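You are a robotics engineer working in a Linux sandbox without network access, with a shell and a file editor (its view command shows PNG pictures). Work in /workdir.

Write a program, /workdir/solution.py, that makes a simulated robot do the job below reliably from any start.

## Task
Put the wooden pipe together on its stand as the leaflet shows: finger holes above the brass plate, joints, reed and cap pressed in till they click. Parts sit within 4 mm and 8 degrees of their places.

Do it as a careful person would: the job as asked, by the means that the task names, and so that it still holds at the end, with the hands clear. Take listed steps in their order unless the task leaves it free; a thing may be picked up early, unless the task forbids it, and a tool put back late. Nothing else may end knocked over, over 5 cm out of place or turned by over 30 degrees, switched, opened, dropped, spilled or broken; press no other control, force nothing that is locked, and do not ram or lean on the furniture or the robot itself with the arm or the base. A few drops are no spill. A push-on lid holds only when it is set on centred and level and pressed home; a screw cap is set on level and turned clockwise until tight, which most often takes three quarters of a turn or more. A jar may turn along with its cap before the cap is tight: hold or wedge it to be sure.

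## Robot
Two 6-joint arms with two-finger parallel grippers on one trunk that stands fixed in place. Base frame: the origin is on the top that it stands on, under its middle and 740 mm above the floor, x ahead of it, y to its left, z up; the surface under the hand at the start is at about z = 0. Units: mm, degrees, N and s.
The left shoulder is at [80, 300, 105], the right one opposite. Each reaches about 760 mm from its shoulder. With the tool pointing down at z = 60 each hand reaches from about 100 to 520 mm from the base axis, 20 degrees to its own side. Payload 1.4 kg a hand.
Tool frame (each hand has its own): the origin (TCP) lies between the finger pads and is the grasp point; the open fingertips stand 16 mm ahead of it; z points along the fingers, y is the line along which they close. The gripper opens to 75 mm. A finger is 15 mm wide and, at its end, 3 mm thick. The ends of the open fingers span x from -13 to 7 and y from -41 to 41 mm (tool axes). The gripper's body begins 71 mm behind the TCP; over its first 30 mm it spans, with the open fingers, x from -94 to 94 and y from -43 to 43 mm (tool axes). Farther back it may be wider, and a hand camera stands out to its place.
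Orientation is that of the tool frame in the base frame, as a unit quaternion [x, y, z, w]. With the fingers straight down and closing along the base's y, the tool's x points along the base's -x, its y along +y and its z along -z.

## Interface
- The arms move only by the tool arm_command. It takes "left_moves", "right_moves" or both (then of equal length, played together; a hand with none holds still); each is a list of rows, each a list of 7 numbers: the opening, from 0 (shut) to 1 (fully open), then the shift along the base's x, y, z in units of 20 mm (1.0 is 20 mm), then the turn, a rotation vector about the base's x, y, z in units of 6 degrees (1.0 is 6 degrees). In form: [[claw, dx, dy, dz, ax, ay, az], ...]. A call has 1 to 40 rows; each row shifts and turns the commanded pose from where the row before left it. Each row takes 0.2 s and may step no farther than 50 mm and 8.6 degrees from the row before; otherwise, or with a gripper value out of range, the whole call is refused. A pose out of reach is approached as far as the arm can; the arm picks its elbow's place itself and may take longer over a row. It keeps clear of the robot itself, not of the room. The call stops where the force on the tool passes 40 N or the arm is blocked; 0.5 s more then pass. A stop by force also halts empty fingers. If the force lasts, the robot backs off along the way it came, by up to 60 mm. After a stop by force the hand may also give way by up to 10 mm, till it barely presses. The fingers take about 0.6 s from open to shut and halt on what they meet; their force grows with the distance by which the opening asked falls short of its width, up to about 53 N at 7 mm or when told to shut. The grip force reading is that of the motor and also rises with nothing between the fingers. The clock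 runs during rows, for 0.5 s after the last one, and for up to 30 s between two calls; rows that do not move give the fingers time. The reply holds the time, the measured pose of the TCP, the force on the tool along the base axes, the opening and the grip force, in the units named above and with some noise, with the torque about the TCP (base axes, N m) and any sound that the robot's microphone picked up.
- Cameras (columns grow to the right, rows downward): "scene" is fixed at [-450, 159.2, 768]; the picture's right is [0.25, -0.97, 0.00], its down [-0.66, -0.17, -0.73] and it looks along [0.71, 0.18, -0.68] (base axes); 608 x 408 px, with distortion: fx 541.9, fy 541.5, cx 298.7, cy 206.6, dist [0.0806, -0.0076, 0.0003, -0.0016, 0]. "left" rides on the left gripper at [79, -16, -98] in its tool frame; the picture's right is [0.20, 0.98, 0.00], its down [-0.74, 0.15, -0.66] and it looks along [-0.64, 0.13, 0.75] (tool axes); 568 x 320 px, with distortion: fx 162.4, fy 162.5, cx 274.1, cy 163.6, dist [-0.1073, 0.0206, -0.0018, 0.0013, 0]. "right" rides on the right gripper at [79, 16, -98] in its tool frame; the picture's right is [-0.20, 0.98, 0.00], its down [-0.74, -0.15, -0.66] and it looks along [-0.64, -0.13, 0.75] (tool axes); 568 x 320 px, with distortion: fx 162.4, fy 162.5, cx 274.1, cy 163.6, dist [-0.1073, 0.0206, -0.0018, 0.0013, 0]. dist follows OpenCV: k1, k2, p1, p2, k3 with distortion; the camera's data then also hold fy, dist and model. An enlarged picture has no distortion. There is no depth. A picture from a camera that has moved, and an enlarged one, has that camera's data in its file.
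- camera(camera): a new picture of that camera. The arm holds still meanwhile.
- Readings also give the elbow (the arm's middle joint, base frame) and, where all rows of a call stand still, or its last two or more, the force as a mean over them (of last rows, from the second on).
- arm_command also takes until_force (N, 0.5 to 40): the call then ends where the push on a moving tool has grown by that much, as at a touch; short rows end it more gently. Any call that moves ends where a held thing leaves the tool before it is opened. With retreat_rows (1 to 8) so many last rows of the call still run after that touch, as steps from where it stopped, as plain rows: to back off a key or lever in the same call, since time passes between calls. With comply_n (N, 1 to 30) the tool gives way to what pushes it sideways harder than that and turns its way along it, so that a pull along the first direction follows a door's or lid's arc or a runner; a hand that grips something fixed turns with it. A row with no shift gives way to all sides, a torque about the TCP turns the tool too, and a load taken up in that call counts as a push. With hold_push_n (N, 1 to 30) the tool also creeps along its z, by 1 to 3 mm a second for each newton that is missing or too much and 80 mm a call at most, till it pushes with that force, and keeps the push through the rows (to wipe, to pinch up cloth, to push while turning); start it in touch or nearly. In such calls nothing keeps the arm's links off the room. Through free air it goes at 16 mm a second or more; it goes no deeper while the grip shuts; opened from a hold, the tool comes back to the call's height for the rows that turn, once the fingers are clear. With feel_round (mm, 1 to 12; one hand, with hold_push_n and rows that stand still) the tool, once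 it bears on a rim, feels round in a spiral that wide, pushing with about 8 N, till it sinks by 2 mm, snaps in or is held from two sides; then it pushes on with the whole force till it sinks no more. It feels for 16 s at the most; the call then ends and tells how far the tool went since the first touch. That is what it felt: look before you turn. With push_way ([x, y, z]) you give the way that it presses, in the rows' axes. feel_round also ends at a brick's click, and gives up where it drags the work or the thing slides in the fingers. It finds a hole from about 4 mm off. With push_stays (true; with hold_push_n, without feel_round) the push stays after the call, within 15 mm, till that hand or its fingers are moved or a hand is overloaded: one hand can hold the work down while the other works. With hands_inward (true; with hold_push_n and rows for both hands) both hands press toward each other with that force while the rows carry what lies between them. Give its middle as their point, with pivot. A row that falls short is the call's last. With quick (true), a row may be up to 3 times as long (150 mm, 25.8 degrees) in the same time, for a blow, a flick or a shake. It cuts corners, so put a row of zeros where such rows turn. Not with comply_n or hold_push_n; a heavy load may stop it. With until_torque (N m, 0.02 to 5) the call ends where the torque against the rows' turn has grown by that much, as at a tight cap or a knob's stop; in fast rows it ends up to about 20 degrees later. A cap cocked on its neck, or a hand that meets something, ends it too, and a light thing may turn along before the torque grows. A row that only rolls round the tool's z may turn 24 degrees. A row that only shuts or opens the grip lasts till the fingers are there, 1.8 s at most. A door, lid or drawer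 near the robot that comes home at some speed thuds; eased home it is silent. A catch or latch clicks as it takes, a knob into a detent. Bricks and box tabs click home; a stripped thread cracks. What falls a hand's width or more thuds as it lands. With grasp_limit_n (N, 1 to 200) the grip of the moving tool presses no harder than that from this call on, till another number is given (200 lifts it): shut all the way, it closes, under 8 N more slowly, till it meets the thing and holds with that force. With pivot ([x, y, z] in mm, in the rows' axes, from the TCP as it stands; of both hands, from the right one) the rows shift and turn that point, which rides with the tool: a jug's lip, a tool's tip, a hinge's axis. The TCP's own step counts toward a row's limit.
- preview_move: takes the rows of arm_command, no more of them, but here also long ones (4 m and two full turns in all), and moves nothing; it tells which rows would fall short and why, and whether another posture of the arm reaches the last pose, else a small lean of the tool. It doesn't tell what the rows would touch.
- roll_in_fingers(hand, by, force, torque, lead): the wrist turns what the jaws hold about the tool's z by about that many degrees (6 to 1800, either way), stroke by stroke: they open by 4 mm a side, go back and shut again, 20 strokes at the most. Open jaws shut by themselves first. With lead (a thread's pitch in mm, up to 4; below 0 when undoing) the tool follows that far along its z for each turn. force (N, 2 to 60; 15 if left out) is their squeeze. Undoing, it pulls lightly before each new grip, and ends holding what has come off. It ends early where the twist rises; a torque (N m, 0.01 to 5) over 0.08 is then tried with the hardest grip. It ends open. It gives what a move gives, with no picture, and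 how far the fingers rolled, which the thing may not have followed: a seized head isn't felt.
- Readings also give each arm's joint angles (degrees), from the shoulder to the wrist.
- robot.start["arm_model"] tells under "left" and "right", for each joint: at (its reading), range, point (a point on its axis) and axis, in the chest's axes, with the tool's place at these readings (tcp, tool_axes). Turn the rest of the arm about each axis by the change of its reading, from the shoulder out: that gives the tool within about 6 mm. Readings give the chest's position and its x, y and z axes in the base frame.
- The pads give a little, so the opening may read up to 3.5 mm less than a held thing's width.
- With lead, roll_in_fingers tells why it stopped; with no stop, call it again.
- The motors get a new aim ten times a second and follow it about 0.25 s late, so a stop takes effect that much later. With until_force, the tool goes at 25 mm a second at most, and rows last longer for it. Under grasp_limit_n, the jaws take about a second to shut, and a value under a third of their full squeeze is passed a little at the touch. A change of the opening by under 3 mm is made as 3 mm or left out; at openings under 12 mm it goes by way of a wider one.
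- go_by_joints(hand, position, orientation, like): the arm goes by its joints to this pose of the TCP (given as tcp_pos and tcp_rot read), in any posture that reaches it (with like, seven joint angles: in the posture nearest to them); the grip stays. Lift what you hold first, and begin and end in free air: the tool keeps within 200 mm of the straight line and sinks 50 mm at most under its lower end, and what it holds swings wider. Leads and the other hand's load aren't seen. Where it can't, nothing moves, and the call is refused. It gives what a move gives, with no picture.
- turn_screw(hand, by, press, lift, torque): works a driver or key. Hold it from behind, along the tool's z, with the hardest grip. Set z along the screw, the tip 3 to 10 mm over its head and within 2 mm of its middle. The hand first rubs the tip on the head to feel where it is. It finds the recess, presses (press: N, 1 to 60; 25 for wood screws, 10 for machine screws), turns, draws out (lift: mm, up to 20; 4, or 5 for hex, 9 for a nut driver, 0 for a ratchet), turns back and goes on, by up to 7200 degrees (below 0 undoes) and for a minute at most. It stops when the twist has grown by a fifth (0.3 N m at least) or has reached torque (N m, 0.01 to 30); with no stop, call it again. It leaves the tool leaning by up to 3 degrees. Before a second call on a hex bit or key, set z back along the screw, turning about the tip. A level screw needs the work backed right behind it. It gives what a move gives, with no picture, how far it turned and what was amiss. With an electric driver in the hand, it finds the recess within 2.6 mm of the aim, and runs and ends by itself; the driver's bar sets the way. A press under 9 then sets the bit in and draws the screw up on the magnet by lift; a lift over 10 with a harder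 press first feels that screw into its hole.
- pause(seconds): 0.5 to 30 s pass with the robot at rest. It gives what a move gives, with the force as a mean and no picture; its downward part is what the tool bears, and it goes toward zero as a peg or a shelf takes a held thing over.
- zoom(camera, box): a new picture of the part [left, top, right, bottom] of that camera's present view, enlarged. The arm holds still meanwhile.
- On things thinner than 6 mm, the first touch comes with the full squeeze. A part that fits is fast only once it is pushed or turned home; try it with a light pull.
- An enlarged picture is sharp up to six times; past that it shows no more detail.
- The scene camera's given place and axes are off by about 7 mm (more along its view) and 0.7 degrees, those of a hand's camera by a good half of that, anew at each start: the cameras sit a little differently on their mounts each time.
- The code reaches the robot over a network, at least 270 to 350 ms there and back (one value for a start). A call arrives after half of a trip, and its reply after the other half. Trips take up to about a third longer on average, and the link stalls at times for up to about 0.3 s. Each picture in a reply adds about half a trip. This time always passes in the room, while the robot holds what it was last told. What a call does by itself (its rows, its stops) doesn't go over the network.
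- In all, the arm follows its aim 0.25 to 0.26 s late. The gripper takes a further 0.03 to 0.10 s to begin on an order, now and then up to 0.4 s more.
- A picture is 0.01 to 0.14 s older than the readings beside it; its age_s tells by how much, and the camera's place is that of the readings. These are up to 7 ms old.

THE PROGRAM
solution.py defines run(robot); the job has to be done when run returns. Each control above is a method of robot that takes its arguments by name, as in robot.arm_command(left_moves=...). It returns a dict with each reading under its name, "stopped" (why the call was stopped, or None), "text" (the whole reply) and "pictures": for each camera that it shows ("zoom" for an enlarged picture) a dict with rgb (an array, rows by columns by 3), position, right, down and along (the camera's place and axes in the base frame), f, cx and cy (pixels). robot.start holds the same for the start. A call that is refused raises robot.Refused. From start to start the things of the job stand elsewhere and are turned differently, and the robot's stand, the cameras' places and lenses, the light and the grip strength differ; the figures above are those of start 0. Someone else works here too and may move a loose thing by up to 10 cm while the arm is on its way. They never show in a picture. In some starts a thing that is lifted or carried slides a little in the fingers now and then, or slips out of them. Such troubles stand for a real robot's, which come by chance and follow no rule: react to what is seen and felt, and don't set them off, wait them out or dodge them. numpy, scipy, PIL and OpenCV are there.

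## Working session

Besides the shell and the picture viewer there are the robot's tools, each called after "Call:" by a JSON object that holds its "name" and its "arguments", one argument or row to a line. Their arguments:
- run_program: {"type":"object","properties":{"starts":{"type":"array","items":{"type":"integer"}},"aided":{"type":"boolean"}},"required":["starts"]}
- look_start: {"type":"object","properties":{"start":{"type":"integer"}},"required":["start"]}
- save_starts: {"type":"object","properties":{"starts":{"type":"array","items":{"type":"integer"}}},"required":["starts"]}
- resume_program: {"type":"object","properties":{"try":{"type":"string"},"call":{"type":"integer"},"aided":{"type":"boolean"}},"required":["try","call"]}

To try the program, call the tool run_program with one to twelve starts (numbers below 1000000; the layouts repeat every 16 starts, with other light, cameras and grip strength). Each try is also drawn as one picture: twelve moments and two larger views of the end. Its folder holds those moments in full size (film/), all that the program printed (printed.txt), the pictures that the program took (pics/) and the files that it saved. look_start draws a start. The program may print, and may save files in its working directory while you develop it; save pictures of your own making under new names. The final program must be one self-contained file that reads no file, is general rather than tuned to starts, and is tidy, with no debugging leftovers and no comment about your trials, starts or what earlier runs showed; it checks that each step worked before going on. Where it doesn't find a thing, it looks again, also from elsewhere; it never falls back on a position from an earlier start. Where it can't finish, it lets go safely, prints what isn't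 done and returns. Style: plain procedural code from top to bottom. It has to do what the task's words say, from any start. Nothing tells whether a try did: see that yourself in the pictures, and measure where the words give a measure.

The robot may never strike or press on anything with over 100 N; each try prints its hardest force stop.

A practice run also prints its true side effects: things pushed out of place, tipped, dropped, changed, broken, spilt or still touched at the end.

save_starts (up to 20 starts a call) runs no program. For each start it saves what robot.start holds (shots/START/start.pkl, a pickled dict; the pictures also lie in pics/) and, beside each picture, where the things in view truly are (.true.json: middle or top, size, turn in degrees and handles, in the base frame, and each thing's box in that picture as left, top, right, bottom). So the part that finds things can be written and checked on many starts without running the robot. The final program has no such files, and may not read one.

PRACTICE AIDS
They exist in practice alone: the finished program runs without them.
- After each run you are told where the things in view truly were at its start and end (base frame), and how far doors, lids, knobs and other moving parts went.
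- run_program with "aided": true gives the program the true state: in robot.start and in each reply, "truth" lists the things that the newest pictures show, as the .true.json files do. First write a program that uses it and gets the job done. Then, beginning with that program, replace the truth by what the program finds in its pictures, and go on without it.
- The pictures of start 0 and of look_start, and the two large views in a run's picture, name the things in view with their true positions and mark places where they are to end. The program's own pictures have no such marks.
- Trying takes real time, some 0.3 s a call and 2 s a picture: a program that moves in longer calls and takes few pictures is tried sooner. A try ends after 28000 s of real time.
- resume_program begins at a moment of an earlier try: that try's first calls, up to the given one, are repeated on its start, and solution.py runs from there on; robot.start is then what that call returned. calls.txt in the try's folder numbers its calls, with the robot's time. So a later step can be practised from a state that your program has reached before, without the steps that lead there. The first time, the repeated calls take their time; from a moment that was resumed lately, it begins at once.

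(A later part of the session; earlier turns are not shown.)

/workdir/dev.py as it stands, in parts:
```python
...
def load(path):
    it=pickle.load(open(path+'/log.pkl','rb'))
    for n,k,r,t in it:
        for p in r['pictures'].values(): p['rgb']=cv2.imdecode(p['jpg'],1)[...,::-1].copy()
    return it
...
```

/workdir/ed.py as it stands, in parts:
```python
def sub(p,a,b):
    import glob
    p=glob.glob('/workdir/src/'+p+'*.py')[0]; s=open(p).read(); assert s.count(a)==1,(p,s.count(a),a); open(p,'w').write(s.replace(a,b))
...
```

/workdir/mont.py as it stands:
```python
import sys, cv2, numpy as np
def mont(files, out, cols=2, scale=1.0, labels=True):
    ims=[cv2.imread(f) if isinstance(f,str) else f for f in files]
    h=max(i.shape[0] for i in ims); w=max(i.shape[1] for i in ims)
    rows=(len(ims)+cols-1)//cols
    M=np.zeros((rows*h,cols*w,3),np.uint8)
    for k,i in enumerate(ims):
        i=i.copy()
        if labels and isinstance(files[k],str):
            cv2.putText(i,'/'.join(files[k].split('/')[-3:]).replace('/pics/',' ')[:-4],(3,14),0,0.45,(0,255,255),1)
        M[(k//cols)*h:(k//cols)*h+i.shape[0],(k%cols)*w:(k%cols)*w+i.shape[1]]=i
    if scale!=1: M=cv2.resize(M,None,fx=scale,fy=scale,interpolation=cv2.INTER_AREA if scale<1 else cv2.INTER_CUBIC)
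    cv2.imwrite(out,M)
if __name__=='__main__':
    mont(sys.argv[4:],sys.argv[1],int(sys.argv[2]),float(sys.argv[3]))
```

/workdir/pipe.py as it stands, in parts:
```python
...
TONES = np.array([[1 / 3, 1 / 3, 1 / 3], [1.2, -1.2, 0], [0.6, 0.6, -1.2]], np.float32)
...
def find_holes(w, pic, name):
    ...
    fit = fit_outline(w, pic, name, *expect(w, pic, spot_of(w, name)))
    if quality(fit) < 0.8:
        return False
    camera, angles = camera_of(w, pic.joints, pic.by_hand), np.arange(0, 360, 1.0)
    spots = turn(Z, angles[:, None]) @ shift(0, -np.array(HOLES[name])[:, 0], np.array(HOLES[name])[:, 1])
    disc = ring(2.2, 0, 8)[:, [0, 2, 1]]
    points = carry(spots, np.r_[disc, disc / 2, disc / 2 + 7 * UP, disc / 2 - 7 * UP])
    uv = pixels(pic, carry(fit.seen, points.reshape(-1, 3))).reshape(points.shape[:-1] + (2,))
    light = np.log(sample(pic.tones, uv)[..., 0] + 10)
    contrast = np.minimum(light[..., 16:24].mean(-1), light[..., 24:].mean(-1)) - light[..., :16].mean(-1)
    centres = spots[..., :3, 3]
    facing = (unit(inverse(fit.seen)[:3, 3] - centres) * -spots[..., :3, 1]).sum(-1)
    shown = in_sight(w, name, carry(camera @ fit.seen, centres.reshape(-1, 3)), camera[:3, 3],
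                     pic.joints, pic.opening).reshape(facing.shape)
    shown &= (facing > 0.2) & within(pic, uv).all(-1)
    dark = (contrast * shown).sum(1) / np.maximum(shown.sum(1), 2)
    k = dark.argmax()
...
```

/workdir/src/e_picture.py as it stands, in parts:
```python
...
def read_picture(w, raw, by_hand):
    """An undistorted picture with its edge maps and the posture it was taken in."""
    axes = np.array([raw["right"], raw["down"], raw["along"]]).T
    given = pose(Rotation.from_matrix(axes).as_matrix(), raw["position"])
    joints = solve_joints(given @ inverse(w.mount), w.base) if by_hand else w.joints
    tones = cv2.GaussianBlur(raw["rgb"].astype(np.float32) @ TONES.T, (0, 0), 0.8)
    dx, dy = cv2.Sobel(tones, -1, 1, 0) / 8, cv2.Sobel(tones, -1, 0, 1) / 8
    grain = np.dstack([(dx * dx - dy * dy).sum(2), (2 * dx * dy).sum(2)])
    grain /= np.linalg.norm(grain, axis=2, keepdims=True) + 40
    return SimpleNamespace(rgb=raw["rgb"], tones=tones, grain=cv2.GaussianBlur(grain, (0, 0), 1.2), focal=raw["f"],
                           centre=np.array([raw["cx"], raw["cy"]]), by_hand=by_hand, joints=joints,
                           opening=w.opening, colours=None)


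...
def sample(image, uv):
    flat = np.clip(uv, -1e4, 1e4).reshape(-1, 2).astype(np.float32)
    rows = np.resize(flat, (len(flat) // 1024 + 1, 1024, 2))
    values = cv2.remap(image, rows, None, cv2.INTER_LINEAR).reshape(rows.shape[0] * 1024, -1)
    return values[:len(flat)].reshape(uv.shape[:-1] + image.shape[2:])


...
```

```bash
cd /workdir && ls; ls runs | tail -20; cat harness.py; cat t_base.py; cat ed.py; cat tmp/sol_full.py; cat t_end.py
```

```text
__pycache__
calib0.py
calib1.py
calib2.py
calib3.py
calib4.py
calib5.py
calib6.py
dev.py
ed.py
harness.py
kin.py
mont.py
pics
pipe.py
runs
shape.py
shape2.py
shape3.py
shots
show.py
solution.py
src
start0
stiff1.py
t_base.py
t_boot.py
t_cal.py
t_col.py
t_crop.py
t_d.py
t_det.py
t_e.py
t_end.py
t_first.py
t_h.py
t_j.py
t_k.py
t_lay.py
t_map.py
t_moved.py
t_p.py
t_plan.py
t_r.py
t_reed.py
t_reedshape.py
t_sc.py
t_t.py
t_tone.py
t_util.py
t_v1.py
t_v2.py
t_v3.py
t_x.py
t_x2.py
tmp
vis.py
008_start8
009_start3
009_start4
009_start7
009_start8
010_start8
011_start8
012_start8
013_start0
013_start1
013_start10
013_start11
013_start2
013_start3
013_start4
013_start5
013_start6
013_start7
013_start8
013_start9
"development harness: traces pipe.py, logs replies, keeps snapshots and checkpoints"
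import sys,pickle,time,copy,traceback,os
import numpy as np, cv2
import pipe as P
from dev import Log
from types import SimpleNamespace
np.set_printoptions(suppress=True,linewidth=250,precision=1,floatmode='fixed')
cv2.setNumThreads(1)
NAMES={'pipe stand':'stand','joint rack':'rack','pipe bell':'bell','wide ferrule':'wide ferrule','narrow ferrule':'narrow ferrule','thick pipe joint':'thick joint','slim pipe joint':'slim joint','cane reed':'reed','reed cap':'cap','leaflet':'leaflet'}
def tpose(t): return P.shift(*t['centre'])@P.turn(2,t['yaw'])@P.turn(1,t['tilt'])@P.shift(0,0,-t['size'][2]/2)
def brief(v):
    if isinstance(v,SimpleNamespace): return '' if hasattr(v,'robot') else '<pic>' if hasattr(v,'rgb') else '<ns>'
    if isinstance(v,np.ndarray): return 'T'+str(v[:3,3]) if v.shape==(4,4) else str(v) if v.size<9 else 'arr%s'%(v.shape,)
    if isinstance(v,(float,np.floating)): return '%.2f'%v
    if isinstance(v,dict): return '{..}'
    if isinstance(v,(list,tuple)): return '['+','.join(brief(a) for a in v[:10])+']'
    if callable(v): return 'fn'
    return str(v)
class H:
    def __init__(s,robot,traced,quiet=(),checkpoints=(),base=0):
        s.R=Log(robot); s.f=open('trace.txt','w'); s.depth=0; s.snaps={}; s.w=None; s.base=base; s.t0=time.process_time(); P.dbg=s.dbg; s.known={}
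        for n in traced: s.trace(n,n in quiet,n in checkpoints)
        for n in('observe','discover'): s.snap(n)
        pic=P.picture
        def picture(w,*a,**k):
            p=pic(w,*a,**k); p.index=len(s.R.items)-1; s.shot(w,p); return p
        P.picture=picture
    def now(s): return next((r['t'] for n,k,r,t in s.R.items[::-1] if 't' in r),0)
    def dbg(s,*a): print('%4d %6.1f '%(s.base+len(s.R.items)-1,s.now())+'  '*s.depth+' '.join(brief(v) for v in a),file=s.f,flush=True)
    def trace(s,name,quiet,check):
        f=getattr(P,name)
        def g(*a,**k):
            if a and isinstance(a[0],SimpleNamespace) and hasattr(a[0],'robot'): s.w=a[0]
            if check: s.check(s.w,name)
            args=','.join(x for x in [brief(v) for v in a]+['%s=%s'%(n,brief(v)) for n,v in k.items()] if x)
            if not quiet: s.dbg(name+'('+args+')')
            s.depth+=1
            try: r=f(*a,**k)
            finally: s.depth-=1
            if quiet: s.dbg(name+'('+args+')','->',r)
            elif r is not None: s.dbg(' ->',r)
            return r
        setattr(P,name,g)
    def shot(s,w,p):
        s.snaps[p.index]=SimpleNamespace(**{k:v for k,v in vars(w).items() if k not in('robot','sightings','spots','things','random','lenses')},things={n:i for i,n in enumerate(w.things)},spots=[copy.copy(P.spot_of(w,n)) for n in w.things],sightings=[])
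    def snap(s,name):
        f=getattr(P,name)
        def g(w,pic,*a,**k):
            r=f(w,pic,*a,**k); s.shot(w,pic); return r
        setattr(P,name,g)
    def check(s,w,tag=''):
        n=s.base+len(s.R.items)-1; r=w.robot; w.robot=None; pickle.dump(w,open('w_%d.pkl'%n,'wb')); w.robot=r; s.dbg('CHECKPOINT',n,tag)
    def truth(s):
        for n,k,r,t in s.R.items:
            for x in r.get('truth') or []: s.known[NAMES[x['name']]]=tpose(x)
        return s.known
    def compare(s,w):
        tr=s.truth(); names=[n for n in w.things if n in tr and n not in('leaflet',)]
        if len(names)<2: return
        a=np.array([P.carry(P.place_of(w,n),[P.SHAPES[n].middle])[0] for n in names]); b=np.array([P.carry(tr[n],[P.SHAPES[n].middle])[0] for n in names])
        ok=np.linalg.norm(a-b,axis=1)<50
        if ok.sum()<2: ok[:]=True
        u,v=a[ok]-a[ok].mean(0),b[ok]-b[ok].mean(0); ang=np.degrees(np.arctan2((u[:,0]*v[:,1]-u[:,1]*v[:,0]).sum(),(u[:,:2]*v[:,:2]).sum()))
        A=P.shift(*b[ok].mean(0)[:2],0)@P.turn(2,ang)@P.shift(*-a[ok].mean(0)[:2],0); out=[]
        for n in P.SHAPES:
            if n not in w.things: out.append(n[:5]+' MISSING'); continue
            if n not in tr: continue
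            T=A@P.place_of(w,n); m=[P.SHAPES[n].middle]; d=P.carry(T,m)[0]-P.carry(tr[n],m)[0]
            out.append('%s %.1f/%.1f t%.0f'%(n[:5],np.linalg.norm(d[:2]),d[2],np.degrees(np.arccos(np.clip(T[:3,2]@tr[n][:3,2],-1,1))))+(' y%.0f'%P.gap(T,tr[n])[5] if n in('stand','rack','leaflet','reed') else ''))
        s.dbg('VS TRUTH','|'.join(out)); return '|'.join(out)
    def close(s):
        s.dbg('END cpu %.0f'%(time.process_time()-s.t0)); s.R.save(); pickle.dump(s.snaps,open('snaps.pkl','wb'))
def resume(path,call,h):
    w=pickle.load(open('/workdir/runs/%s/w_%d.pkl'%(path,call),'rb')); w.robot=h.R; h.w=w; h.base=call; return w
import re,glob,sys
def build(out='pipe.py',final=False):
    s=''.join(open(f).read().rstrip('\n')+'\n\n\n' for f in sorted(glob.glob('/workdir/src/*.py')))
    if final: s=''.join(l for l in s.splitlines(True) if not l.rstrip().endswith('#DEV'))
    else: s+='def dbg(*a): pass\n'
    open('/workdir/'+out,'w').write(s.rstrip('\n')+'\n')
if __name__=='__main__':
    build()
    if 'final' in sys.argv: build('solution.py',True)
def sub(p,a,b):
    import glob
    p=glob.glob('/workdir/src/'+p+'*.py')[0]; s=open(p).read(); assert s.count(a)==1,(p,s.count(a),a); open(p,'w').write(s.replace(a,b))
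def func(p,name,new):
    "replace a top-level function"
    import glob,re
    p=glob.glob('/workdir/src/'+p+'*.py')[0]; s=open(p).read().rstrip('\n')+'\n'; m=re.search(r'^def '+name+r'\(.*?(?=^\S|\Z)',s,re.S|re.M); assert m,name
    s=s[:m.start()]+(new.strip('\n')+'\n\n\n' if new.strip() else '')+s[m.end():]; open(p,'w').write(s.rstrip('\n')+'\n')
import sys; sys.path.insert(0,'/workdir')
from harness import *
TR='survey search calibrate make_room fit_part fetch locate inspect bring take line_up insert set_down leave_on_pipe measure_facing stroke face press'.split(); Q='go_look travel observe'.split()
def run(robot):
    h=H(robot,TR+Q,quiet=Q,checkpoints=['fit_part','face','press','make_room'])
    try: h.check(P.run(h.R))
    except Exception: h.dbg(traceback.format_exc()); print(traceback.format_exc()[-400:])
    h.close()
"python3 t_end.py 013 : end state of aided runs against the stand"
from t_util import *
import glob,re
def ends(run):
    it=pickle.load(open(run+'/log.pkl','rb')); k={}
    for n,a,r,t in it:
        for x in r.get('truth') or []: k[NAMES[x['name']]]=x
    return k
for run in sorted(glob.glob('runs/%s_*'%sys.argv[1]),key=lambda r:int(r.split('start')[1])):
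    k=ends(run); s=k['stand']
    print(run[5:],' | '.join('%s %+.0f,%+.0f,%.0f t%.1f'%(n[:4],k[n]['centre'][0]-s['centre'][0],k[n]['centre'][1]-s['centre'][1],k[n]['centre'][2],k[n]['tilt'])+(' y%+.0f'%wrap(k[n]['yaw']-s['yaw'],180 if n=='reed' else 360) if n in('thick joint','slim joint','reed') else '') for n in('bell','thick joint','slim joint','reed','cap') if n in k))
```

View /workdir/start0/pics/000_scene.png

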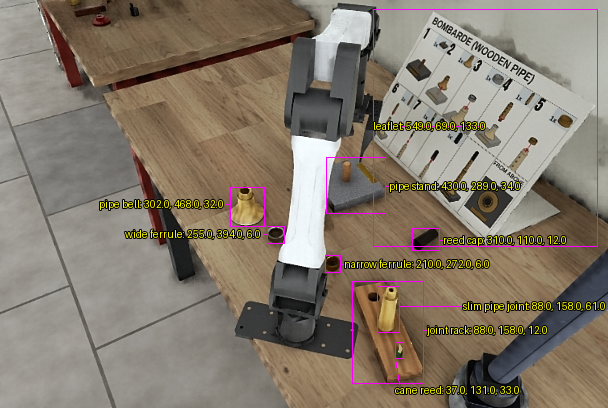

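```bash
cd /workdir && ls pics tmp | head -80; ls runs/001*/ runs/001*/pics | head -40; cat start0/pics/000_scene.true.json 2>/dev/null | head -c 1500
```

```text
pics:

tmp:
W.pkl
X.pkl
a.png
a.py
b.png
c.png
c0.png
c1.png
c10.png
c13.png
c14.png
c2.png
c3.png
c4.png
c6.png
c7.png
c8.png
c9.png
col.pkl
det.pkl
first.pkl
m.png
poses.pkl
poses2.pkl
reed.pkl
shape.pkl
sol_full.pyls: cannot access 'runs/001*/': No such file or directory
ls: cannot access 'runs/001*/pics': No such file or directory
```

```bash
cd /workdir && ls runs; ls runs/013_start0 runs/013_start0/pics | head -40; ls shots | head -30; ls shots/0 shots/0/pics; cat shots/0/pics/000_scene.true.json | head -c 2500; df -h /workdir | tail -1; cat show.py; cat t_util.py; cat dev.py
```

```text
002_start0
003_start0
004_start12
004_start15
004_start4
004_start8
005_start0
005_start1
005_start10
005_start13
005_start14
005_start2
005_start3
005_start4
005_start6
005_start7
005_start8
005_start9
006_start10
006_start12
007_start11
007_start12
007_start2
007_start7
008_start4
008_start8
009_start3
009_start4
009_start7
009_start8
010_start8
011_start8
012_start8
013_start0
013_start1
013_start10
013_start11
013_start2
013_start3
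013_start4
013_start5
013_start6
013_start7
013_start8
013_start9
runs/013_start0:
calls.txt
film
film.png
log.pkl
pics
printed.txt
snaps.pkl
solution.py
trace.txt
w_100.pkl
w_142.pkl
w_193.pkl
w_214.pkl
w_238.pkl
w_285.pkl
w_351.pkl
w_355.pkl
w_379.pkl
w_449.pkl
w_453.pkl
w_47.pkl
w_478.pkl
w_559.pkl
w_584.pkl
w_587.pkl

runs/013_start0/pics:
000_left.json
000_left.png
000_right.json
000_right.png
000_scene.json
000_scene.png
001_zoom.json
001_zoom.png
006_zoom.json
006_zoom.png
010_zoom.json
010_zoom.png
0
1
10
11
12
13
14
15
2
3
4
5
6
7
8
9
shots/0:
pics
start.pkl

shots/0/pics:
000_left.json
000_left.png
000_left.true.json
000_right.json
000_right.png
000_right.true.json
000_scene.json
000_scene.png
000_scene.true.json
{"time_s": 0.0, "things": [{"name": "pipe stand", "centre": [430.0, 289.0, 34.0], "size": [120.0, 120.0, 68.0], "yaw": 40.0, "tilt": 0, "foot_top_z": [0.0, 68.0], "box": [326, 157, 385, 213]}, {"name": "pipe bell", "centre": [302.0, 468.0, 32.0], "size": [70.0, 70.0, 64.0], "yaw": -152.0, "tilt": 0, "foot_top_z": [0.0, 64.0], "box": [230, 187, 264, 226]}, {"name": "wide ferrule", "centre": [255.0, 394.0, 6.0], "size": [34.0, 34.0, 12.0], "yaw": -4.0, "tilt": 0, "foot_top_z": [0.0, 12.0], "box": [267, 226, 284, 243]}, {"name": "narrow ferrule", "centre": [210.0, 272.0, 6.0], "size": [29.0, 29.0, 12.0], "yaw": 60.0, "tilt": 0, "foot_top_z": [0.0, 12.0], "box": [325, 255, 340, 272]}, {"name": "thick pipe joint", "centre": [327.0, 345.0, 15.0], "size": [31.0, 31.0, 107.0], "yaw": -47.0, "tilt": 91, "foot_top_z": [-7.0, 36.0]}, {"name": "slim pipe joint", "centre": [88.0, 158.0, 61.0], "size": [26.0, 26.0, 107.0], "yaw": 173.0, "tilt": 0, "foot_top_z": [7.0, 114.0], "box": [377, 286, 399, 332]}, {"name": "cane reed", "centre": [37.0, 131.0, 33.0], "size": [12.0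, 10.0, 43.0], "yaw": -152.0, "tilt": 0, "foot_top_z": [11.0, 54.0], "box": [395, 342, 403, 358]}, {"name": "reed cap", "centre": [310.0, 110.0, 12.0], "size": [24.0, 24.0, 53.0], "yaw": -37.0, "tilt": 90, "foot_top_z": [0.0, 24.0], "box": [412, 228, 439, 250]}, {"name": "leaflet", "centre": [549.0, 69.0, 133.0], "size": [420.0, 193.0, 265.0], "yaw": -137.0, "tilt": 0, "foot_top_z": [0.0, 265.0], "box": [373, 9, 597, 246]}, {"name": "joint rack", "centre": [88.0, 158.0, 12.0], "size": [170.0, 56.0, 24.0], "yaw": -152.0, "tilt": 0, "foot_top_z": [0.0, 24.0], "box": [352, 281, 423, 383]}]}/dev/vda        252G  4.2G   77G   6% /
"python3 show.py RUN i j k ... : overlays of the pictures with these call numbers (a-b: range)"
from t_util import *
def shots(run):
    it=load('runs/'+run); sn=pickle.load(open(f'runs/{run}/snaps.pkl','rb')); return it,sn
def get(it,sn,i):
    w=sn[i]; return w,read_picture(w,it[i][2]['pictures']['zoom'],it[i][1]['camera']!='scene')
if __name__=='__main__':
    run=sys.argv[1]; it,sn=shots(run); opt=dict(a.split('=') for a in sys.argv[2:] if '=' in a); base=int(open(f'runs/{run}/trace.txt').readline().split()[0]) if 'rel' in opt else 0
    want=[]
    for a in sys.argv[2:]:
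        if '=' not in a: lo,hi=(a.split('-')*2)[:2]; want+=[i for i in sorted(sn) if int(lo)<=i+base<=int(hi)]
    ims=[]; k=float(opt.get('k',1))
    for i in want or sorted(sn):
        w,pic=get(it,sn,i); im=draw(w,pic,[] if 'raw' in opt else None,k=max(k,1),c=(0,255,0),balls='balls' in opt); im=cv2.resize(im,None,fx=320*max(k,1)/im.shape[0],fy=320*max(k,1)/im.shape[0],interpolation=cv2.INTER_AREA); im=cv2.copyMakeBorder(im,0,0,0,max(0,int(568*max(k,1))-im.shape[1]),0)
        cv2.putText(im,str(i+base),(5,25),0,.9,(0,0,255),2); ims.append(im)
    mont(ims,'tmp/m.png',int(opt.get('c',3)),min(k,1))
import sys,pickle,json; sys.path.insert(0,'/workdir')
import numpy as np, cv2
import pipe as P
from pipe import *
from dev import load
from mont import mont
np.set_printoptions(suppress=True,linewidth=220,precision=1,sign=' ',floatmode='fixed')
cv2.setNumThreads(1)
NAMES={'pipe stand':'stand','joint rack':'rack','pipe bell':'bell','wide ferrule':'wide ferrule','narrow ferrule':'narrow ferrule','thick pipe joint':'thick joint','slim pipe joint':'slim joint','cane reed':'reed','reed cap':'cap','leaflet':'leaflet'}
def tpose(t):
    n=NAMES[t['name']]; return shift(*t['centre'])@turn(Z,t['yaw'])@turn(Y,t['tilt'])@shift(0,0,-t['size'][2]/2)
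def truth(s):
    return {NAMES[x['name']]:tpose(x) for c in('scene','left','right') for x in json.load(open(f'/workdir/shots/{s%16}/pics/000_{c}.true.json'))['things']}
def cpose(p): return pose(Rotation.from_matrix(np.array([p['right'],p['down'],p['along']]).T).as_matrix(),p['position'])
def rpose(r,h): return pose(Rotation.from_quat(r[h+'_tcp_rot']).as_matrix(),r[h+'_tcp_pos'])
def world(start,h):
    side=1 if h=='left' else -1; w=SimpleNamespace(hand=h,side=side,base=shift(60,300*side,105),errors=ERRORS.copy(),spread=np.diag(ERROR_SPREAD**2),spots=[],things={},sightings=[],opening=75,idle=np.zeros((0,4)))
    w.mount=inverse(rpose(start,h))@cpose(start['pictures'][h]); w.scene=cpose(start['pictures']['scene']); w.joints=solve_joints(rpose(start,h),w.base); return w
def dots(im,uv,c,k=1,r=.7):
    for a,b in (uv+.5)*k-.5:
        if abs(a)<1e4 and abs(b)<1e4: cv2.circle(im,(int(a*16),int(b*16)),int(r*16),c,-1,cv2.LINE_AA,4)
def draw(w,pic,names=None,k=1,balls=False,im=None,seen=None,c=(255,0,0)):
    if im is None: im=cv2.resize(pic.rgb[...,::-1],None,fx=k,fy=k,interpolation=cv2.INTER_CUBIC)
    C=camera_of(w,pic.joints,pic.by_hand)
    for n in (w.things if names is None else names):
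        S=expect(w,pic,spot_of(w,n))[0] if seen is None else seen
        pts,d,sh=shown_edges(w,pic,n,S); dots(im,pixels(pic,carry(S,pts)),c,k)
    if balls:
        B=robot_balls(w,pic.joints,pic.opening); c=carry(inverse(C),B[:,:3])
        for p,uv,r in zip(c,pixels(pic,c),B[:,3]):
            if p[2]>r+10: cv2.circle(im,tuple(int(v*k) for v in uv),int(k*r*pic.focal/p[2]),(0,255,0),1,cv2.LINE_AA)
    return im
"development helpers: logging wrapper round the robot and simple moves"
import numpy as np, pickle, time, cv2
from kin import *
class Log:
    def __init__(s,robot):
        s.r=robot; s.start=robot.start; s.Refused=robot.Refused; s.items=[('start',{},s.strip(robot.start),'')]; s.tag=''; s.n=0
    def strip(s,r):
        o={k:v for k,v in r.items() if k not in('pictures','text')}
        o['pictures']={k:{**{a:b for a,b in p.items() if a!='rgb'},'jpg':cv2.imencode('.jpg',p['rgb'][...,::-1],[1,97,cv2.IMWRITE_JPEG_SAMPLING_FACTOR,cv2.IMWRITE_JPEG_SAMPLING_FACTOR_444])[1]} for k,p in r.get('pictures',{}).items()}
        o['text']=r.get('text')
        return o
    def __getattr__(s,name):
        def f(**k):
            r=getattr(s.r,name)(**k); s.items.append((name,k,s.strip(r),s.tag)); return r
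        return f
    def save(s): pickle.dump(s.items,open('log.pkl','wb'))
def load(path):
    it=pickle.load(open(path+'/log.pkl','rb'))
    for n,k,r,t in it:
        for p in r['pictures'].values(): p['rgb']=cv2.imdecode(p['jpg'],1)[...,::-1].copy()
    return it
def rd(r,h): return pose(Rot.from_quat(r[h+'_tcp_rot']).as_matrix(),r[h+'_tcp_pos'])
def project(p,X):
    d=np.atleast_2d(X)-p['position']; z=d@p['along']; x=d@p['right']/z; y=d@p['down']/z
    if 'dist' in p:
        k1,k2,p1,p2,k3=p['dist']; r2=x*x+y*y; g=1+r2*(k1+r2*(k2+r2*k3))
        x,y=x*g+2*p1*x*y+p2*(r2+2*x*x),y*g+p1*(r2+2*y*y)+2*p2*x*y
    return np.c_[p['f']*x+p['cx'],p.get('fy',p['f'])*y+p['cy']]
class Arm:
    def __init__(s,robot,h):
        s.R=robot; s.h=h; s.side=1 if h=='left' else -1; s.last=robot.start; s.cmd=rd(s.last,h); s.claw=1
    def rows(s,Ts,**k):
        rows=[]
        for T in Ts:
            dp=T[:3,3]-s.cmd[:3,3]; dr=Rot.from_matrix(T[:3,:3]@s.cmd[:3,:3].T).as_rotvec(degrees=True)
            n=int(max(1,np.ceil(max(np.linalg.norm(dp)/k.get('step',45),np.linalg.norm(dr)/8))))
            rows+=[[s.claw,*map(float,dp/n/20),*map(float,dr/n/6)]]*n; s.cmd=T.copy()
        k.pop('step',0)
        for i in range(0,len(rows),40):
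            s.last=s.R.arm_command(**{s.h+'_moves':rows[i:i+40]},**k)
            if s.last['stopped']: print('STOP',s.last['stopped']); break
        return s.last
    def joints(s,T):
        a=ik(s.cmd,s.side); b=ik(T,s.side); n=int(np.abs(b-a).max()/6)+1
        return s.rows([fk(a+(b-a)*(i+1)/n,s.side) for i in range(n)])
    def err(s):
        T=rd(s.last,s.h); return (T[:3,3]-s.cmd[:3,3]).round(1), Rot.from_matrix(T[:3,:3]@s.cmd[:3,:3].T).as_rotvec(degrees=True).round(1)
```

```bash
cd /workdir && OMP_NUM_THREADS=1 python3 - <<'E'
from t_util import *
import glob
best=[]
for run in sorted(glob.glob('runs/00[2-7]*')):
    try: it=pickle.load(open(run+'/log.pkl','rb'))
    except Exception as e: continue
    for i,(n,k,r,t) in enumerate(it):
        if n=='zoom' and k['camera']=='scene' and k['box'][2]-k['box'][0]<400:
            best.append((run,i,k['box']))
print(best[:20])
E
ls runs/002_start0/pics runs/003_start0/pics | head -60
```

```text
[('runs/004_start12', 3, [274.74135430495994, 88.00872487635706, 520.5474664280018, 252.95756327471412]), ('runs/004_start12', 6, [274.74135430495994, 88.00872487635706, 520.5474664280018, 252.95756327471412]), ('runs/004_start12', 9, [274.74135430495994, 88.00872487635706, 520.5474664280018, 252.95756327471412]), ('runs/004_start12', 12, [272.7618207695022, 109.27631516779877, 501.0636521438294, 262.47885990583416]), ('runs/004_start15', 3, [91.75387683377943, 109.07012785017082, 318.0942235268091, 260.9564131310197]), ('runs/004_start15', 6, [91.75387683377943, 109.07012785017082, 318.0942235268091, 260.9564131310197]), ('runs/004_start15', 9, [91.75387683377943, 109.07012785017082, 318.0942235268091, 260.9564131310197]), ('runs/004_start15', 12, [108.66759140189151, 114.55451126247827, 318.4450187123621, 255.32620590503092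]), ('runs/004_start4', 3, [238.91812423242402, 136.80310629240105, 476.29646342981175, 296.09646549064814]), ('runs/004_start4', 6, [238.91812423242402, 136.80310629240105, 476.29646342981175, 296.09646549064814]), ('runs/004_start4', 9, [238.91812423242402, 136.80310629240105, 476.29646342981175, 296.09646549064814]), ('runs/004_start4', 12, [246.3196725461001, 142.43396930695587, 465.47252785559834, 289.4970695804349]), ('runs/004_start8', 3, [80.78726891761525, 121.75632538275805, 363.33723785722464, 311.3622255922328]), ('runs/004_start8', 6, [80.78726891761525, 121.75632538275805, 363.33723785722464, 311.3622255922328]), ('runs/004_start8', 9, [80.78726891761525, 121.75632538275805, 363.33723785722464, 311.3622255922328]), ('runs/004_start8', 12, [92.30966389894004, 133.6854077048855, 350.5694011336225, 306.99128400710663])]
runs/002_start0/pics:
000_left.json
000_left.png
000_right.json
000_right.png
000_scene.json
000_scene.png
001_zoom.json
001_zoom.png
002_zoom.json
002_zoom.png
003_zoom.json
003_zoom.png
004_zoom.json
004_zoom.png
005_zoom.json
005_zoom.png
006_zoom.json
006_zoom.png
007_zoom.json
007_zoom.png
008_zoom.json
008_zoom.png
009_zoom.json
009_zoom.png

runs/003_start0/pics:
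000_left.json
000_left.png
000_right.json
000_right.png
000_scene.json
000_scene.png
027_left.json
027_left.png
028_zoom.json
028_zoom.png
029_zoom.json
029_zoom.png
030_zoom.json
030_zoom.png
031_zoom.json
031_zoom.png
```

```bash
cd /workdir && cat runs/002_start0/calls.txt | head -20; python3 - <<'E'
import cv2,glob,numpy as np
fs=sorted(glob.glob('runs/002_start0/pics/*zoom.png'))[:6]
ims=[cv2.resize(cv2.imread(f),(608,408)) for f in fs]
cv2.imwrite('tmp/m.png',np.vstack([np.hstack(ims[:3]),np.hstack(ims[3:6])]))
E
```

```text
1 0.2 s zoom
2 0.7 s zoom
3 1.2 s zoom
4 1.8 s zoom
5 2.3 s zoom
6 2.8 s zoom
7 3.3 s zoom
8 3.9 s zoom
9 4.4 s zoom
```

View /workdir/tmp/m.png

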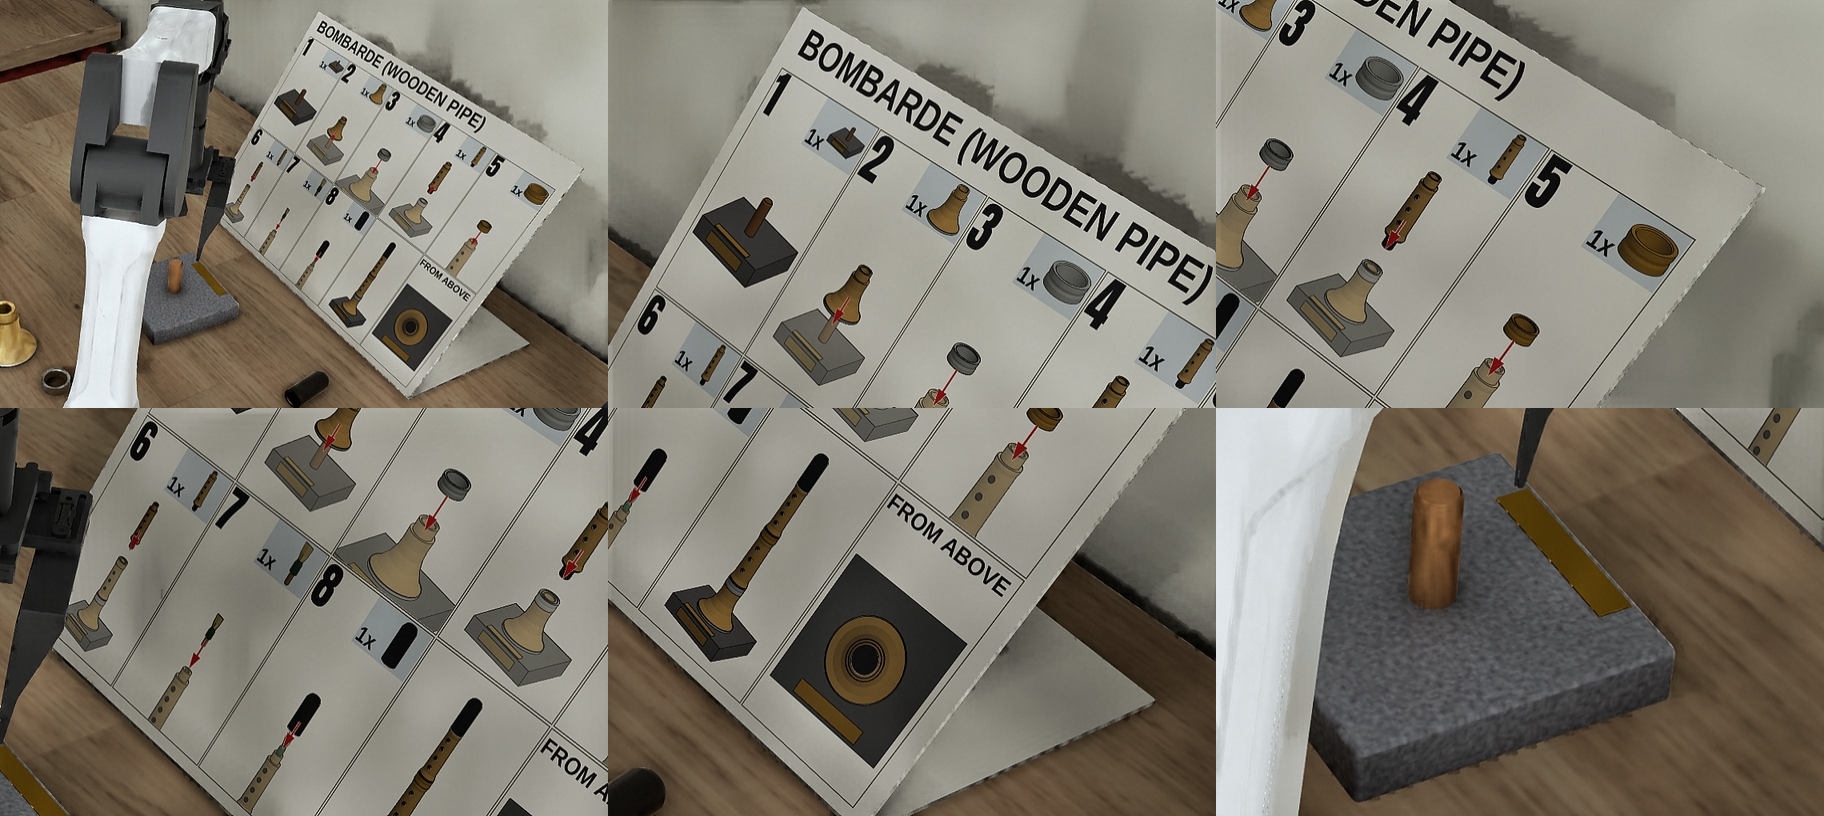

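```bash
cd /workdir && for f in t_det.py t_first.py t_boot.py t_tone.py t_plan.py t_reed.py; do echo "#### $f"; cat $f; done
```

```text
#### t_det.py
from t_util import *
from multiprocessing import Pool
import time,copy
W=pickle.load(open('tmp/W.pkl','rb')); RAW=sys.argv[1]=='raw'
def work(s):
    w0=W[s]; it=load(f'runs/005_start{s}'); z=[r['pictures']['zoom'] for n,k,r,t in it if n=='zoom' and t=='pose']; out=[]
    for i,p in list(enumerate(z))[::3]:
        pic=read_picture(w0,p,True); w=copy.copy(w0)
        if RAW: w.errors=ERRORS.copy(); w.spread=np.diag(ERROR_SPREAD**2); w.things={}
        for n in w0.things:
            if RAW and n in RACKED or n=='leaflet': continue
            S=expect(w0,pic,spot_of(w0,n))[0]; share=shown_edges(w0,pic,n,S)[2]; m=SHAPES[n].middle; t0=time.time()
            f=seek(w,pic,n,*((place_of(w,'rack')[:3,3],70) if n in RACKED else (w.base[:3,3],620)),SHAPES[n].rests[:1]); t0=time.time()-t0
            d=np.linalg.norm(carry(S,[m])); 
            if f:
                e=np.linalg.norm(unit(carry(f.seen,[m]))-unit(carry(S,[m])))*d; ax=2 if n in('cap','thick joint') else 0
                ang=np.degrees(np.arccos(np.clip(f.seen[:3,ax]@S[:3,ax],-1,1))) if n in('cap','thick joint','stand','rack','reed') else 0
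                if n in('rack','reed'): ang=min(ang,180-ang)
                out.append((s,i,n,share,d,e,ang,f.score,f.grain,f.colour,f.count,t0))
            else: out.append((s,i,n,share,d,-1,0,0,0,0,0,t0))
    return out
if __name__=='__main__':
    with Pool(2) as pool: O=sum(pool.map(work,list(W)),[])
    pickle.dump(O,open('tmp/det.pkl','wb')); np.set_printoptions(precision=2)
    for n in SHAPES:
        v=np.array([o[3:] for o in O if o[2]==n])
        if not len(v): continue
        merit=v[:,4]+v[:,5]+.7*v[:,6]; vis=v[:,0]>.8; good=(v[:,2]>=0)&(v[:,2]<SHAPES[n].size/4); bad=(v[:,2]>=0)&~good
        print(n.ljust(15),'vis',vis.sum(),'found',(good&vis).sum(),'wrong yaw',(good&(v[:,3]>25)).sum(),'merit',np.percentile(merit[good],[5,20,50]),'false',np.sort(merit[bad])[::-1][:6],'t %.2f'%v[:,-1].mean())
#### t_first.py
"each early hand picture as the first one: are the kept outlines right?"
from t_util import *
import glob,copy,time,harness
from multiprocessing import Pool
class Fake: pass
def build():
    D=[]
    for run in sorted(glob.glob('runs/01[3-9]_*')):
        if run.endswith('013_start8'): continue
        it=load(run); ck=min(int(f.split('w_')[1][:-4]) for f in glob.glob(run+'/w_*.pkl')); wf=pickle.load(open(f'{run}/w_{ck}.pkl','rb'))
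        scene=[i for i,x in enumerate(it[:4]) if x[0]=='zoom' and x[1]['camera']=='scene'][-1]
        pics=[r['pictures']['zoom'] for n,a,r,t in it[:ck] if n=='zoom' and a['camera']!='scene'][:8]
        D.append((run[5:],it[0][2],it[scene][2]['pictures']['zoom'],pics,wf))
    pickle.dump(D,open('tmp/first.pkl','wb'))
def judge(w,wf,pic,fit):
    name=[n for n,k in w.things.items() if k==fit.spot][0]; e=expect(wf,pic,spot_of(wf,name))[0]; pts=shown_edges(wf,pic,name,e)[0]
    if len(pts)<5: return name,99
    a=pixels(pic,carry(e,pts)); b=pixels(pic,carry(fit.seen,outline(name,inverse(fit.seen)[:3,3],1)[0]))
    return name,np.percentile(np.linalg.norm(a[:,None]-b,axis=2).min(1),85)
def work(d):
    run,start,scene,pics,wf=d; R=Fake(); R.start=start; w0=begin(R,wf.hand); w0.robot=None; out=[]
    discover(w0,read_picture(w0,scene,False),["leaflet","stand","rack","bell"],np.array([300,0,0]),750); rng=np.random.default_rng(1)
    for k,raw in enumerate(pics):
      for rep in range(REPS):
        w=copy.deepcopy(w0); pic=read_picture(w,raw,True); n=len(w.sightings)
        if rep: w.errors=w.errors.copy(); w.errors[3:6]=wf.errors[3:6]+rng.normal(0,1.3,3)*ERROR_SPREAD[3:6]
        t=time.process_time(); observe(w,pic); t=time.process_time()-t
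        J=[judge(w,wf,pic,f) for f in w.sightings[n:]]; im=None
        if (not J or any(x>4.5 for n_,x in J)) and rep<2:
            im=draw(wf,pic,c=(0,200,0))
            for f,(nm,x) in zip(w.sightings[n:],J): draw(w,pic,[nm],im=im,seen=f.seen,c=(0,0,255))
            cv2.putText(im,'%s %d %d '%(run[9:],k,rep)+' '.join('%s %.0f q%.2f s%.2f'%(nm[:3],x,quality(f),f.share) for f,(nm,x) in zip(w.sightings[n:],J)),(3,20),0,.6,(255,0,0),2)
        out.append((run,k,rep,J,t,im))
    return out
REPS=3
if __name__=='__main__':
    if 'build' in sys.argv: build()
    with Pool(2) as p: R=sum(p.map(work,pickle.load(open('tmp/first.pkl','rb'))),[])
    for name in('leaflet','stand','rack','bell'):
        e=np.array([x for r in R for n,x in r[3] if n==name]); print(name,'kept',len(e),'wrong',(e>4.5).sum())
    bad=[r for r in R if any(x>4.5 for n,x in r[3])]; print(len(R),'cases; wrong',len(bad),'empty',sum(not r[3] for r in R),'t %.2f'%np.mean([r[4] for r in R]))
    for r in bad[:0]: print(r[:3],[(n,round(float(x))) for n,x in r[3]])
    mont([r[5] for r in bad if r[5] is not None][:12],'tmp/m.png',3,1); mont([r[5] for r in R if not r[3] and r[5] is not None and r[2]==0][:12],'tmp/a.png',3,1)
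#### t_boot.py
"offline replay of the first pictures of runs: calibration robustness"
from t_util import *
import glob,time,harness
class Fake: pass
def replay(run,nmax=10,verbose=False):
    it=load('runs/'+run); R=Fake(); R.start=it[0][2]; hand=[k for n,a,r,t in it if n=='arm_command' for k in a if k.endswith('_moves')][0][:-6]
    w=begin(R,hand); P.dbg=(lambda *a: print('   ',*[harness.brief(v) for v in a])) if verbose else (lambda *a:None); n=0; pics=[]; seen=[]
    scene=[i for i,x in enumerate(it[:4]) if x[0]=='zoom' and x[1]['camera']=='scene'][-1]
    discover(w,read_picture(w,it[scene][2]['pictures']['zoom'],False),["leaflet","stand","rack","bell"],np.array([300,0,0]),750)
    for i,(name,a,r,t) in enumerate(it):
        if name=='arm_command': take_reading(w,r)
        if name=='zoom' and a['camera']!='scene':
            pic=read_picture(w,r['pictures']['zoom'],True); pics.append(pic); s=observe(w,pic); seen.append(len(s))
            if verbose: print(i,s)
            discover(w,pic,[k for k in SHAPES if k not in w.things],w.base[:3,3],640); n+=1
            if n>=nmax: break
    choose_twin(w,'stand',pics)
    h=Fake(); tr=truth(int(run.split('start')[1])); h.truth=lambda: tr; h.dbg=lambda *a:None
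    return w,pics,seen,harness.H.compare(h,w)
if __name__=='__main__':
    runs=sys.argv[1:] or [p.split('/')[1] for p in sorted(glob.glob('runs/00[5-9]_*/snaps.pkl'))]
    for run in runs:
        t=time.time(); w,pics,seen,c=replay(run,8,len(runs)==1); print(run,'%.0fs'%(time.time()-t),seen,'|'.join(x.split(' t')[0].split('/')[0].replace(' MISSING',' -') for x in (c or '').split('|')),flush=True)
#### t_tone.py
from show import *
import glob,re
from multiprocessing import Pool
MAPS={'lin':lambda v:v,'sqrt':lambda v:24*np.sqrt(v+10),'sqrt30':lambda v:30*np.sqrt(v+10),'log':lambda v:170*np.log(v+40)}
def work(run):
    L=[(int(l.split()[0]),re.search('recheck (.*) (hand|scene)',l).group(1)) for l in open(run+'/trace.txt') if ' recheck ' in l][::2]
    it,sn=shots(run[5:]); out=[]; rng=np.random.default_rng(0)
    for i,name in L:
        if i not in sn or name not in sn[i].things: continue
        w=sn[i]; raw=it[i][2]['pictures']['zoom']; hand=it[i][1]['camera']!='scene'
        same=[j for j,n in L if n!=name and j in sn and (it[j][1]['camera']!='scene')==hand]
        if not same: continue
        other=it[rng.choice(same)][2]['pictures']['zoom']['rgb'][::-1,::-1]; row=[]
        for m in MAPS.values():
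            for rgb in(raw['rgb'],other):
                pic=read_picture(w,{**raw,'rgb':m(rgb.astype(np.float32))},hand); f=fit_outline(w,pic,name,*expect(w,pic,spot_of(w,name))); g=loose_fit(w,pic,name,spot_of(w,name).pose); row.append(max(quality(f),quality(g)))
        if min(row)>0: out.append((name,hand,row))
    return out
if __name__=='__main__':
    with Pool(2) as p: R=sum(p.map(work,[r for r in sorted(glob.glob('runs/013_*')) if r[-2:] in('t0','t2','t3','t5','t7','10','11','t6')]),[])
    np.set_printoptions(precision=2)
    for name in list(STEPS)+['stand']:
        a=np.array([r[2] for r in R if r[0]==name and r[1]])
        if len(a): print('%-14s %3d'%(name,len(a)),*['| %s T%s F%s'%(k,np.percentile(a[:,2*j],[2,10,50]),np.percentile(a[:,2*j+1],[90,99])) for j,k in enumerate(MAPS)])
#### t_plan.py
"plans for all layouts from true places"
from t_reed import *
from harness import brief
import pipe,time
from multiprocessing import Pool
def work(s):
    out=[]; pipe.dbg=lambda *a: out.append(' '.join(brief(v) for v in a[1 if a[0]=='plan' else 0:-3 if a[0]=='plan' else None]))
    w,tr=world_of(s); yaw=yaw_of(tr['stand'])
    for n,r in STEPS.items():
        if n=='reed':
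            a=wrap(bearing(tr['stand'][:3,3]-w.base[:3,3])-yaw,180); out.append('a%.0f'%a)
            if abs(a)>45: spin_estimate(w,'thick joint',a-25*np.sign(a))
        p=plan_carry(w,n)
        if p and p.relay is not None: note(w,n,p.relay,ON_TABLE); plan_carry(w,n)
        note(w,n,place_for(w,n,r.seat,yaw),ON_PIPE)
    return s,out
if __name__=='__main__':
    t=time.time()
    with Pool(2) as pool: R=pool.map(work,range(16))
    for s,o in R:
        print(s,' '.join('%s:%s/t%s/r%s'%(l[:4],l.split(' pick')[0].split()[-1],l.split('tilt ')[1].split('.')[0],l.split('roll ')[1].split()[0]) if 'pick' in l else l[:11] for l in o))
    print(time.time()-t)
#### t_reed.py
from t_util import *
import pipe
def world_of(s):
    st=pickle.load(open(f'shots/{s}/start.pkl','rb')); st.setdefault('text',''); tr=truth(s); w=begin(SimpleNamespace(start=st),'left' if tr['stand'][1,3]>0 else 'right'); w.floor,w.margin=0,15
    if 'reed' not in tr: tr['reed']=tr['rack']@shift(58,0,11)
    if 'leaflet' not in tr: tr['leaflet']={12:shift(591,79,0)@turn(Z,-140),15:shift(540,-70,0)@turn(Z,-45)}[s]
    if 'cap' not in tr: tr['cap']=shift(230,-300,0)@SHAPES['cap'].rests[0]
    d=tr['stand'][:3,3]-w.base[:3,3]; d[2]=0
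    if np.linalg.norm(d)<235: tr['stand']=shift(*42*unit(d))@tr['stand']
    for n,T in tr.items(): note(w,n,T,ON_TABLE)
    w.table=np.array([middle_of(w,n)[:2] for n in w.things if n!='leaflet']); w.faced={'reed','slim joint'}
    return w,tr
if __name__=='__main__':
  for s in range(16):
    w,tr=world_of(s)
    for n,r in list(STEPS.items())[:5]: note(w,n,place_for(w,n,r.seat,yaw_of(tr['stand'])),ON_PIPE)
    T=tr['reed']; g=grasps('reed',AZIMUTHS); f=lambda a:' '.join('%4.1f'%-v if np.isfinite(v) else '   .' for v in a)
    S=place_for(w,'reed',94,yaw_of(tr['stand']))
    print(s,'reed r %.0f'%np.hypot(*(T-w.base)[:2,3]),'stand r %.0f'%np.hypot(*(tr['stand']-w.base)[:2,3]), 'rack rel yaw %.0f'%wrap(yaw_of(tr['rack'])-bearing((T-w.base)[:3,3])))
    print('  take',f(ease(w,'reed',T,g,40).max(0).reshape(-1,2).max(1)[:13]),'| any',f(ease(w,'reed',T,g,40,True).max(0).reshape(-1,2).max(1)[:13]))
    print('  put ',f(ease(w,'reed',S,g,33).max(0).reshape(-1,2).max(1)[:13]),'| any',f(ease(w,'reed',S,g,33,True).max(0).reshape(-1,2).max(1)[:13]))
```

```bash
cd /workdir && export OMP_NUM_THREADS=1 && python3 t_base.py && time python3 t_det.py cal && python3 - <<'E'
from ed import *
sub('e_','''tones = cv2.GaussianBlur(raw["rgb"].astype(np.float32) @ TONES.T, (0, 0), 0.8)''','''tones = cv2.GaussianBlur(25 * np.sqrt(raw["rgb"].astype(np.float32) + 10) @ TONES.T, (0, 0), 0.8)''')
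sub('k_','''light = np.log(sample(pic.tones, uv)[..., 0] + 10)''','''light = 2 * np.log(sample(pic.tones, uv)[..., 0] + 1)''')
E
python3 t_base.py && time python3 t_det.py cal
```

```text
multiprocessing.pool.RemoteTraceback: 
"""
Traceback (most recent call last):
  File "/workdir/t_det.py", line 12, in work
    S=expect(w0,pic,spot_of(w0,n))[0]; share=shown_edges(w0,pic,n,S)[2]; m=SHAPES[n].middle; t0=time.time()
                                             ~~~~~~~~~~~^^^^^^^^^^^^
  File "/workdir/pipe.py", line 539, in shown_edges
    keep[keep] = in_sight(w, name, carry(camera @ seen, points[keep]), camera[:3, 3], pic.joints, pic.opening)
                 ~~~~~~~~^^^^^^^^^^^^^^^^^^^^^^^^^^^^^^^^^^^^^^^^^^^^^^^^^^^^^^^^^^^^^^^^^^^^^^^^^^^^^^^^^^^^^
  File "/workdir/pipe.py", line 519, in in_sight
    balls = robot_balls(w, joints, opening)
  File "/workdir/pipe.py", line 530, in robot_balls
    return np.r_[placed(chain[-1], finger_balls(opening)), body_balls(w, chain), w.idle] + [0, 0, 0, 1.5]
                                                                                 ^^^^^^
AttributeError: 'types.SimpleNamespace' object has no attribute 'idle'
"""

The above exception was the direct cause of the following exception:

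Traceback (most recent call last):
  File "/workdir/t_det.py", line 23, in <module>
    with Pool(2) as pool: O=sum(pool.map(work,list(W)),[])
                                ~~~~~~~~^^^^^^^^^^^^^^
AttributeError: 'types.SimpleNamespace' object has no attribute 'idle'

real	0m1.372s
user	0m1.757s
sys	0m0.193s
multiprocessing.pool.RemoteTraceback: 
"""
Traceback (most recent call last):
  File "/workdir/t_det.py", line 12, in work
    S=expect(w0,pic,spot_of(w0,n))[0]; share=shown_edges(w0,pic,n,S)[2]; m=SHAPES[n].middle; t0=time.time()
                                             ~~~~~~~~~~~^^^^^^^^^^^^
  File "/workdir/pipe.py", line 539, in shown_edges
    keep[keep] = in_sight(w, name, carry(camera @ seen, points[keep]), camera[:3, 3], pic.joints, pic.opening)
                 ~~~~~~~~^^^^^^^^^^^^^^^^^^^^^^^^^^^^^^^^^^^^^^^^^^^^^^^^^^^^^^^^^^^^^^^^^^^^^^^^^^^^^^^^^^^^^
  File "/workdir/pipe.py", line 519, in in_sight
    balls = robot_balls(w, joints, opening)
  File "/workdir/pipe.py", line 530, in robot_balls
    return np.r_[placed(chain[-1], finger_balls(opening)), body_balls(w, chain), w.idle] + [0, 0, 0, 1.5]
                                                                                 ^^^^^^
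AttributeError: 'types.SimpleNamespace' object has no attribute 'idle'
"""

The above exception was the direct cause of the following exception:

Traceback (most recent call last):
  File "/workdir/t_det.py", line 23, in <module>
    with Pool(2) as pool: O=sum(pool.map(work,list(W)),[])
                                ~~~~~~~~^^^^^^^^^^^^^^
AttributeError: 'types.SimpleNamespace' object has no attribute 'idle'

real	0m1.390s
user	0m1.878s
sys	0m0.228s
```

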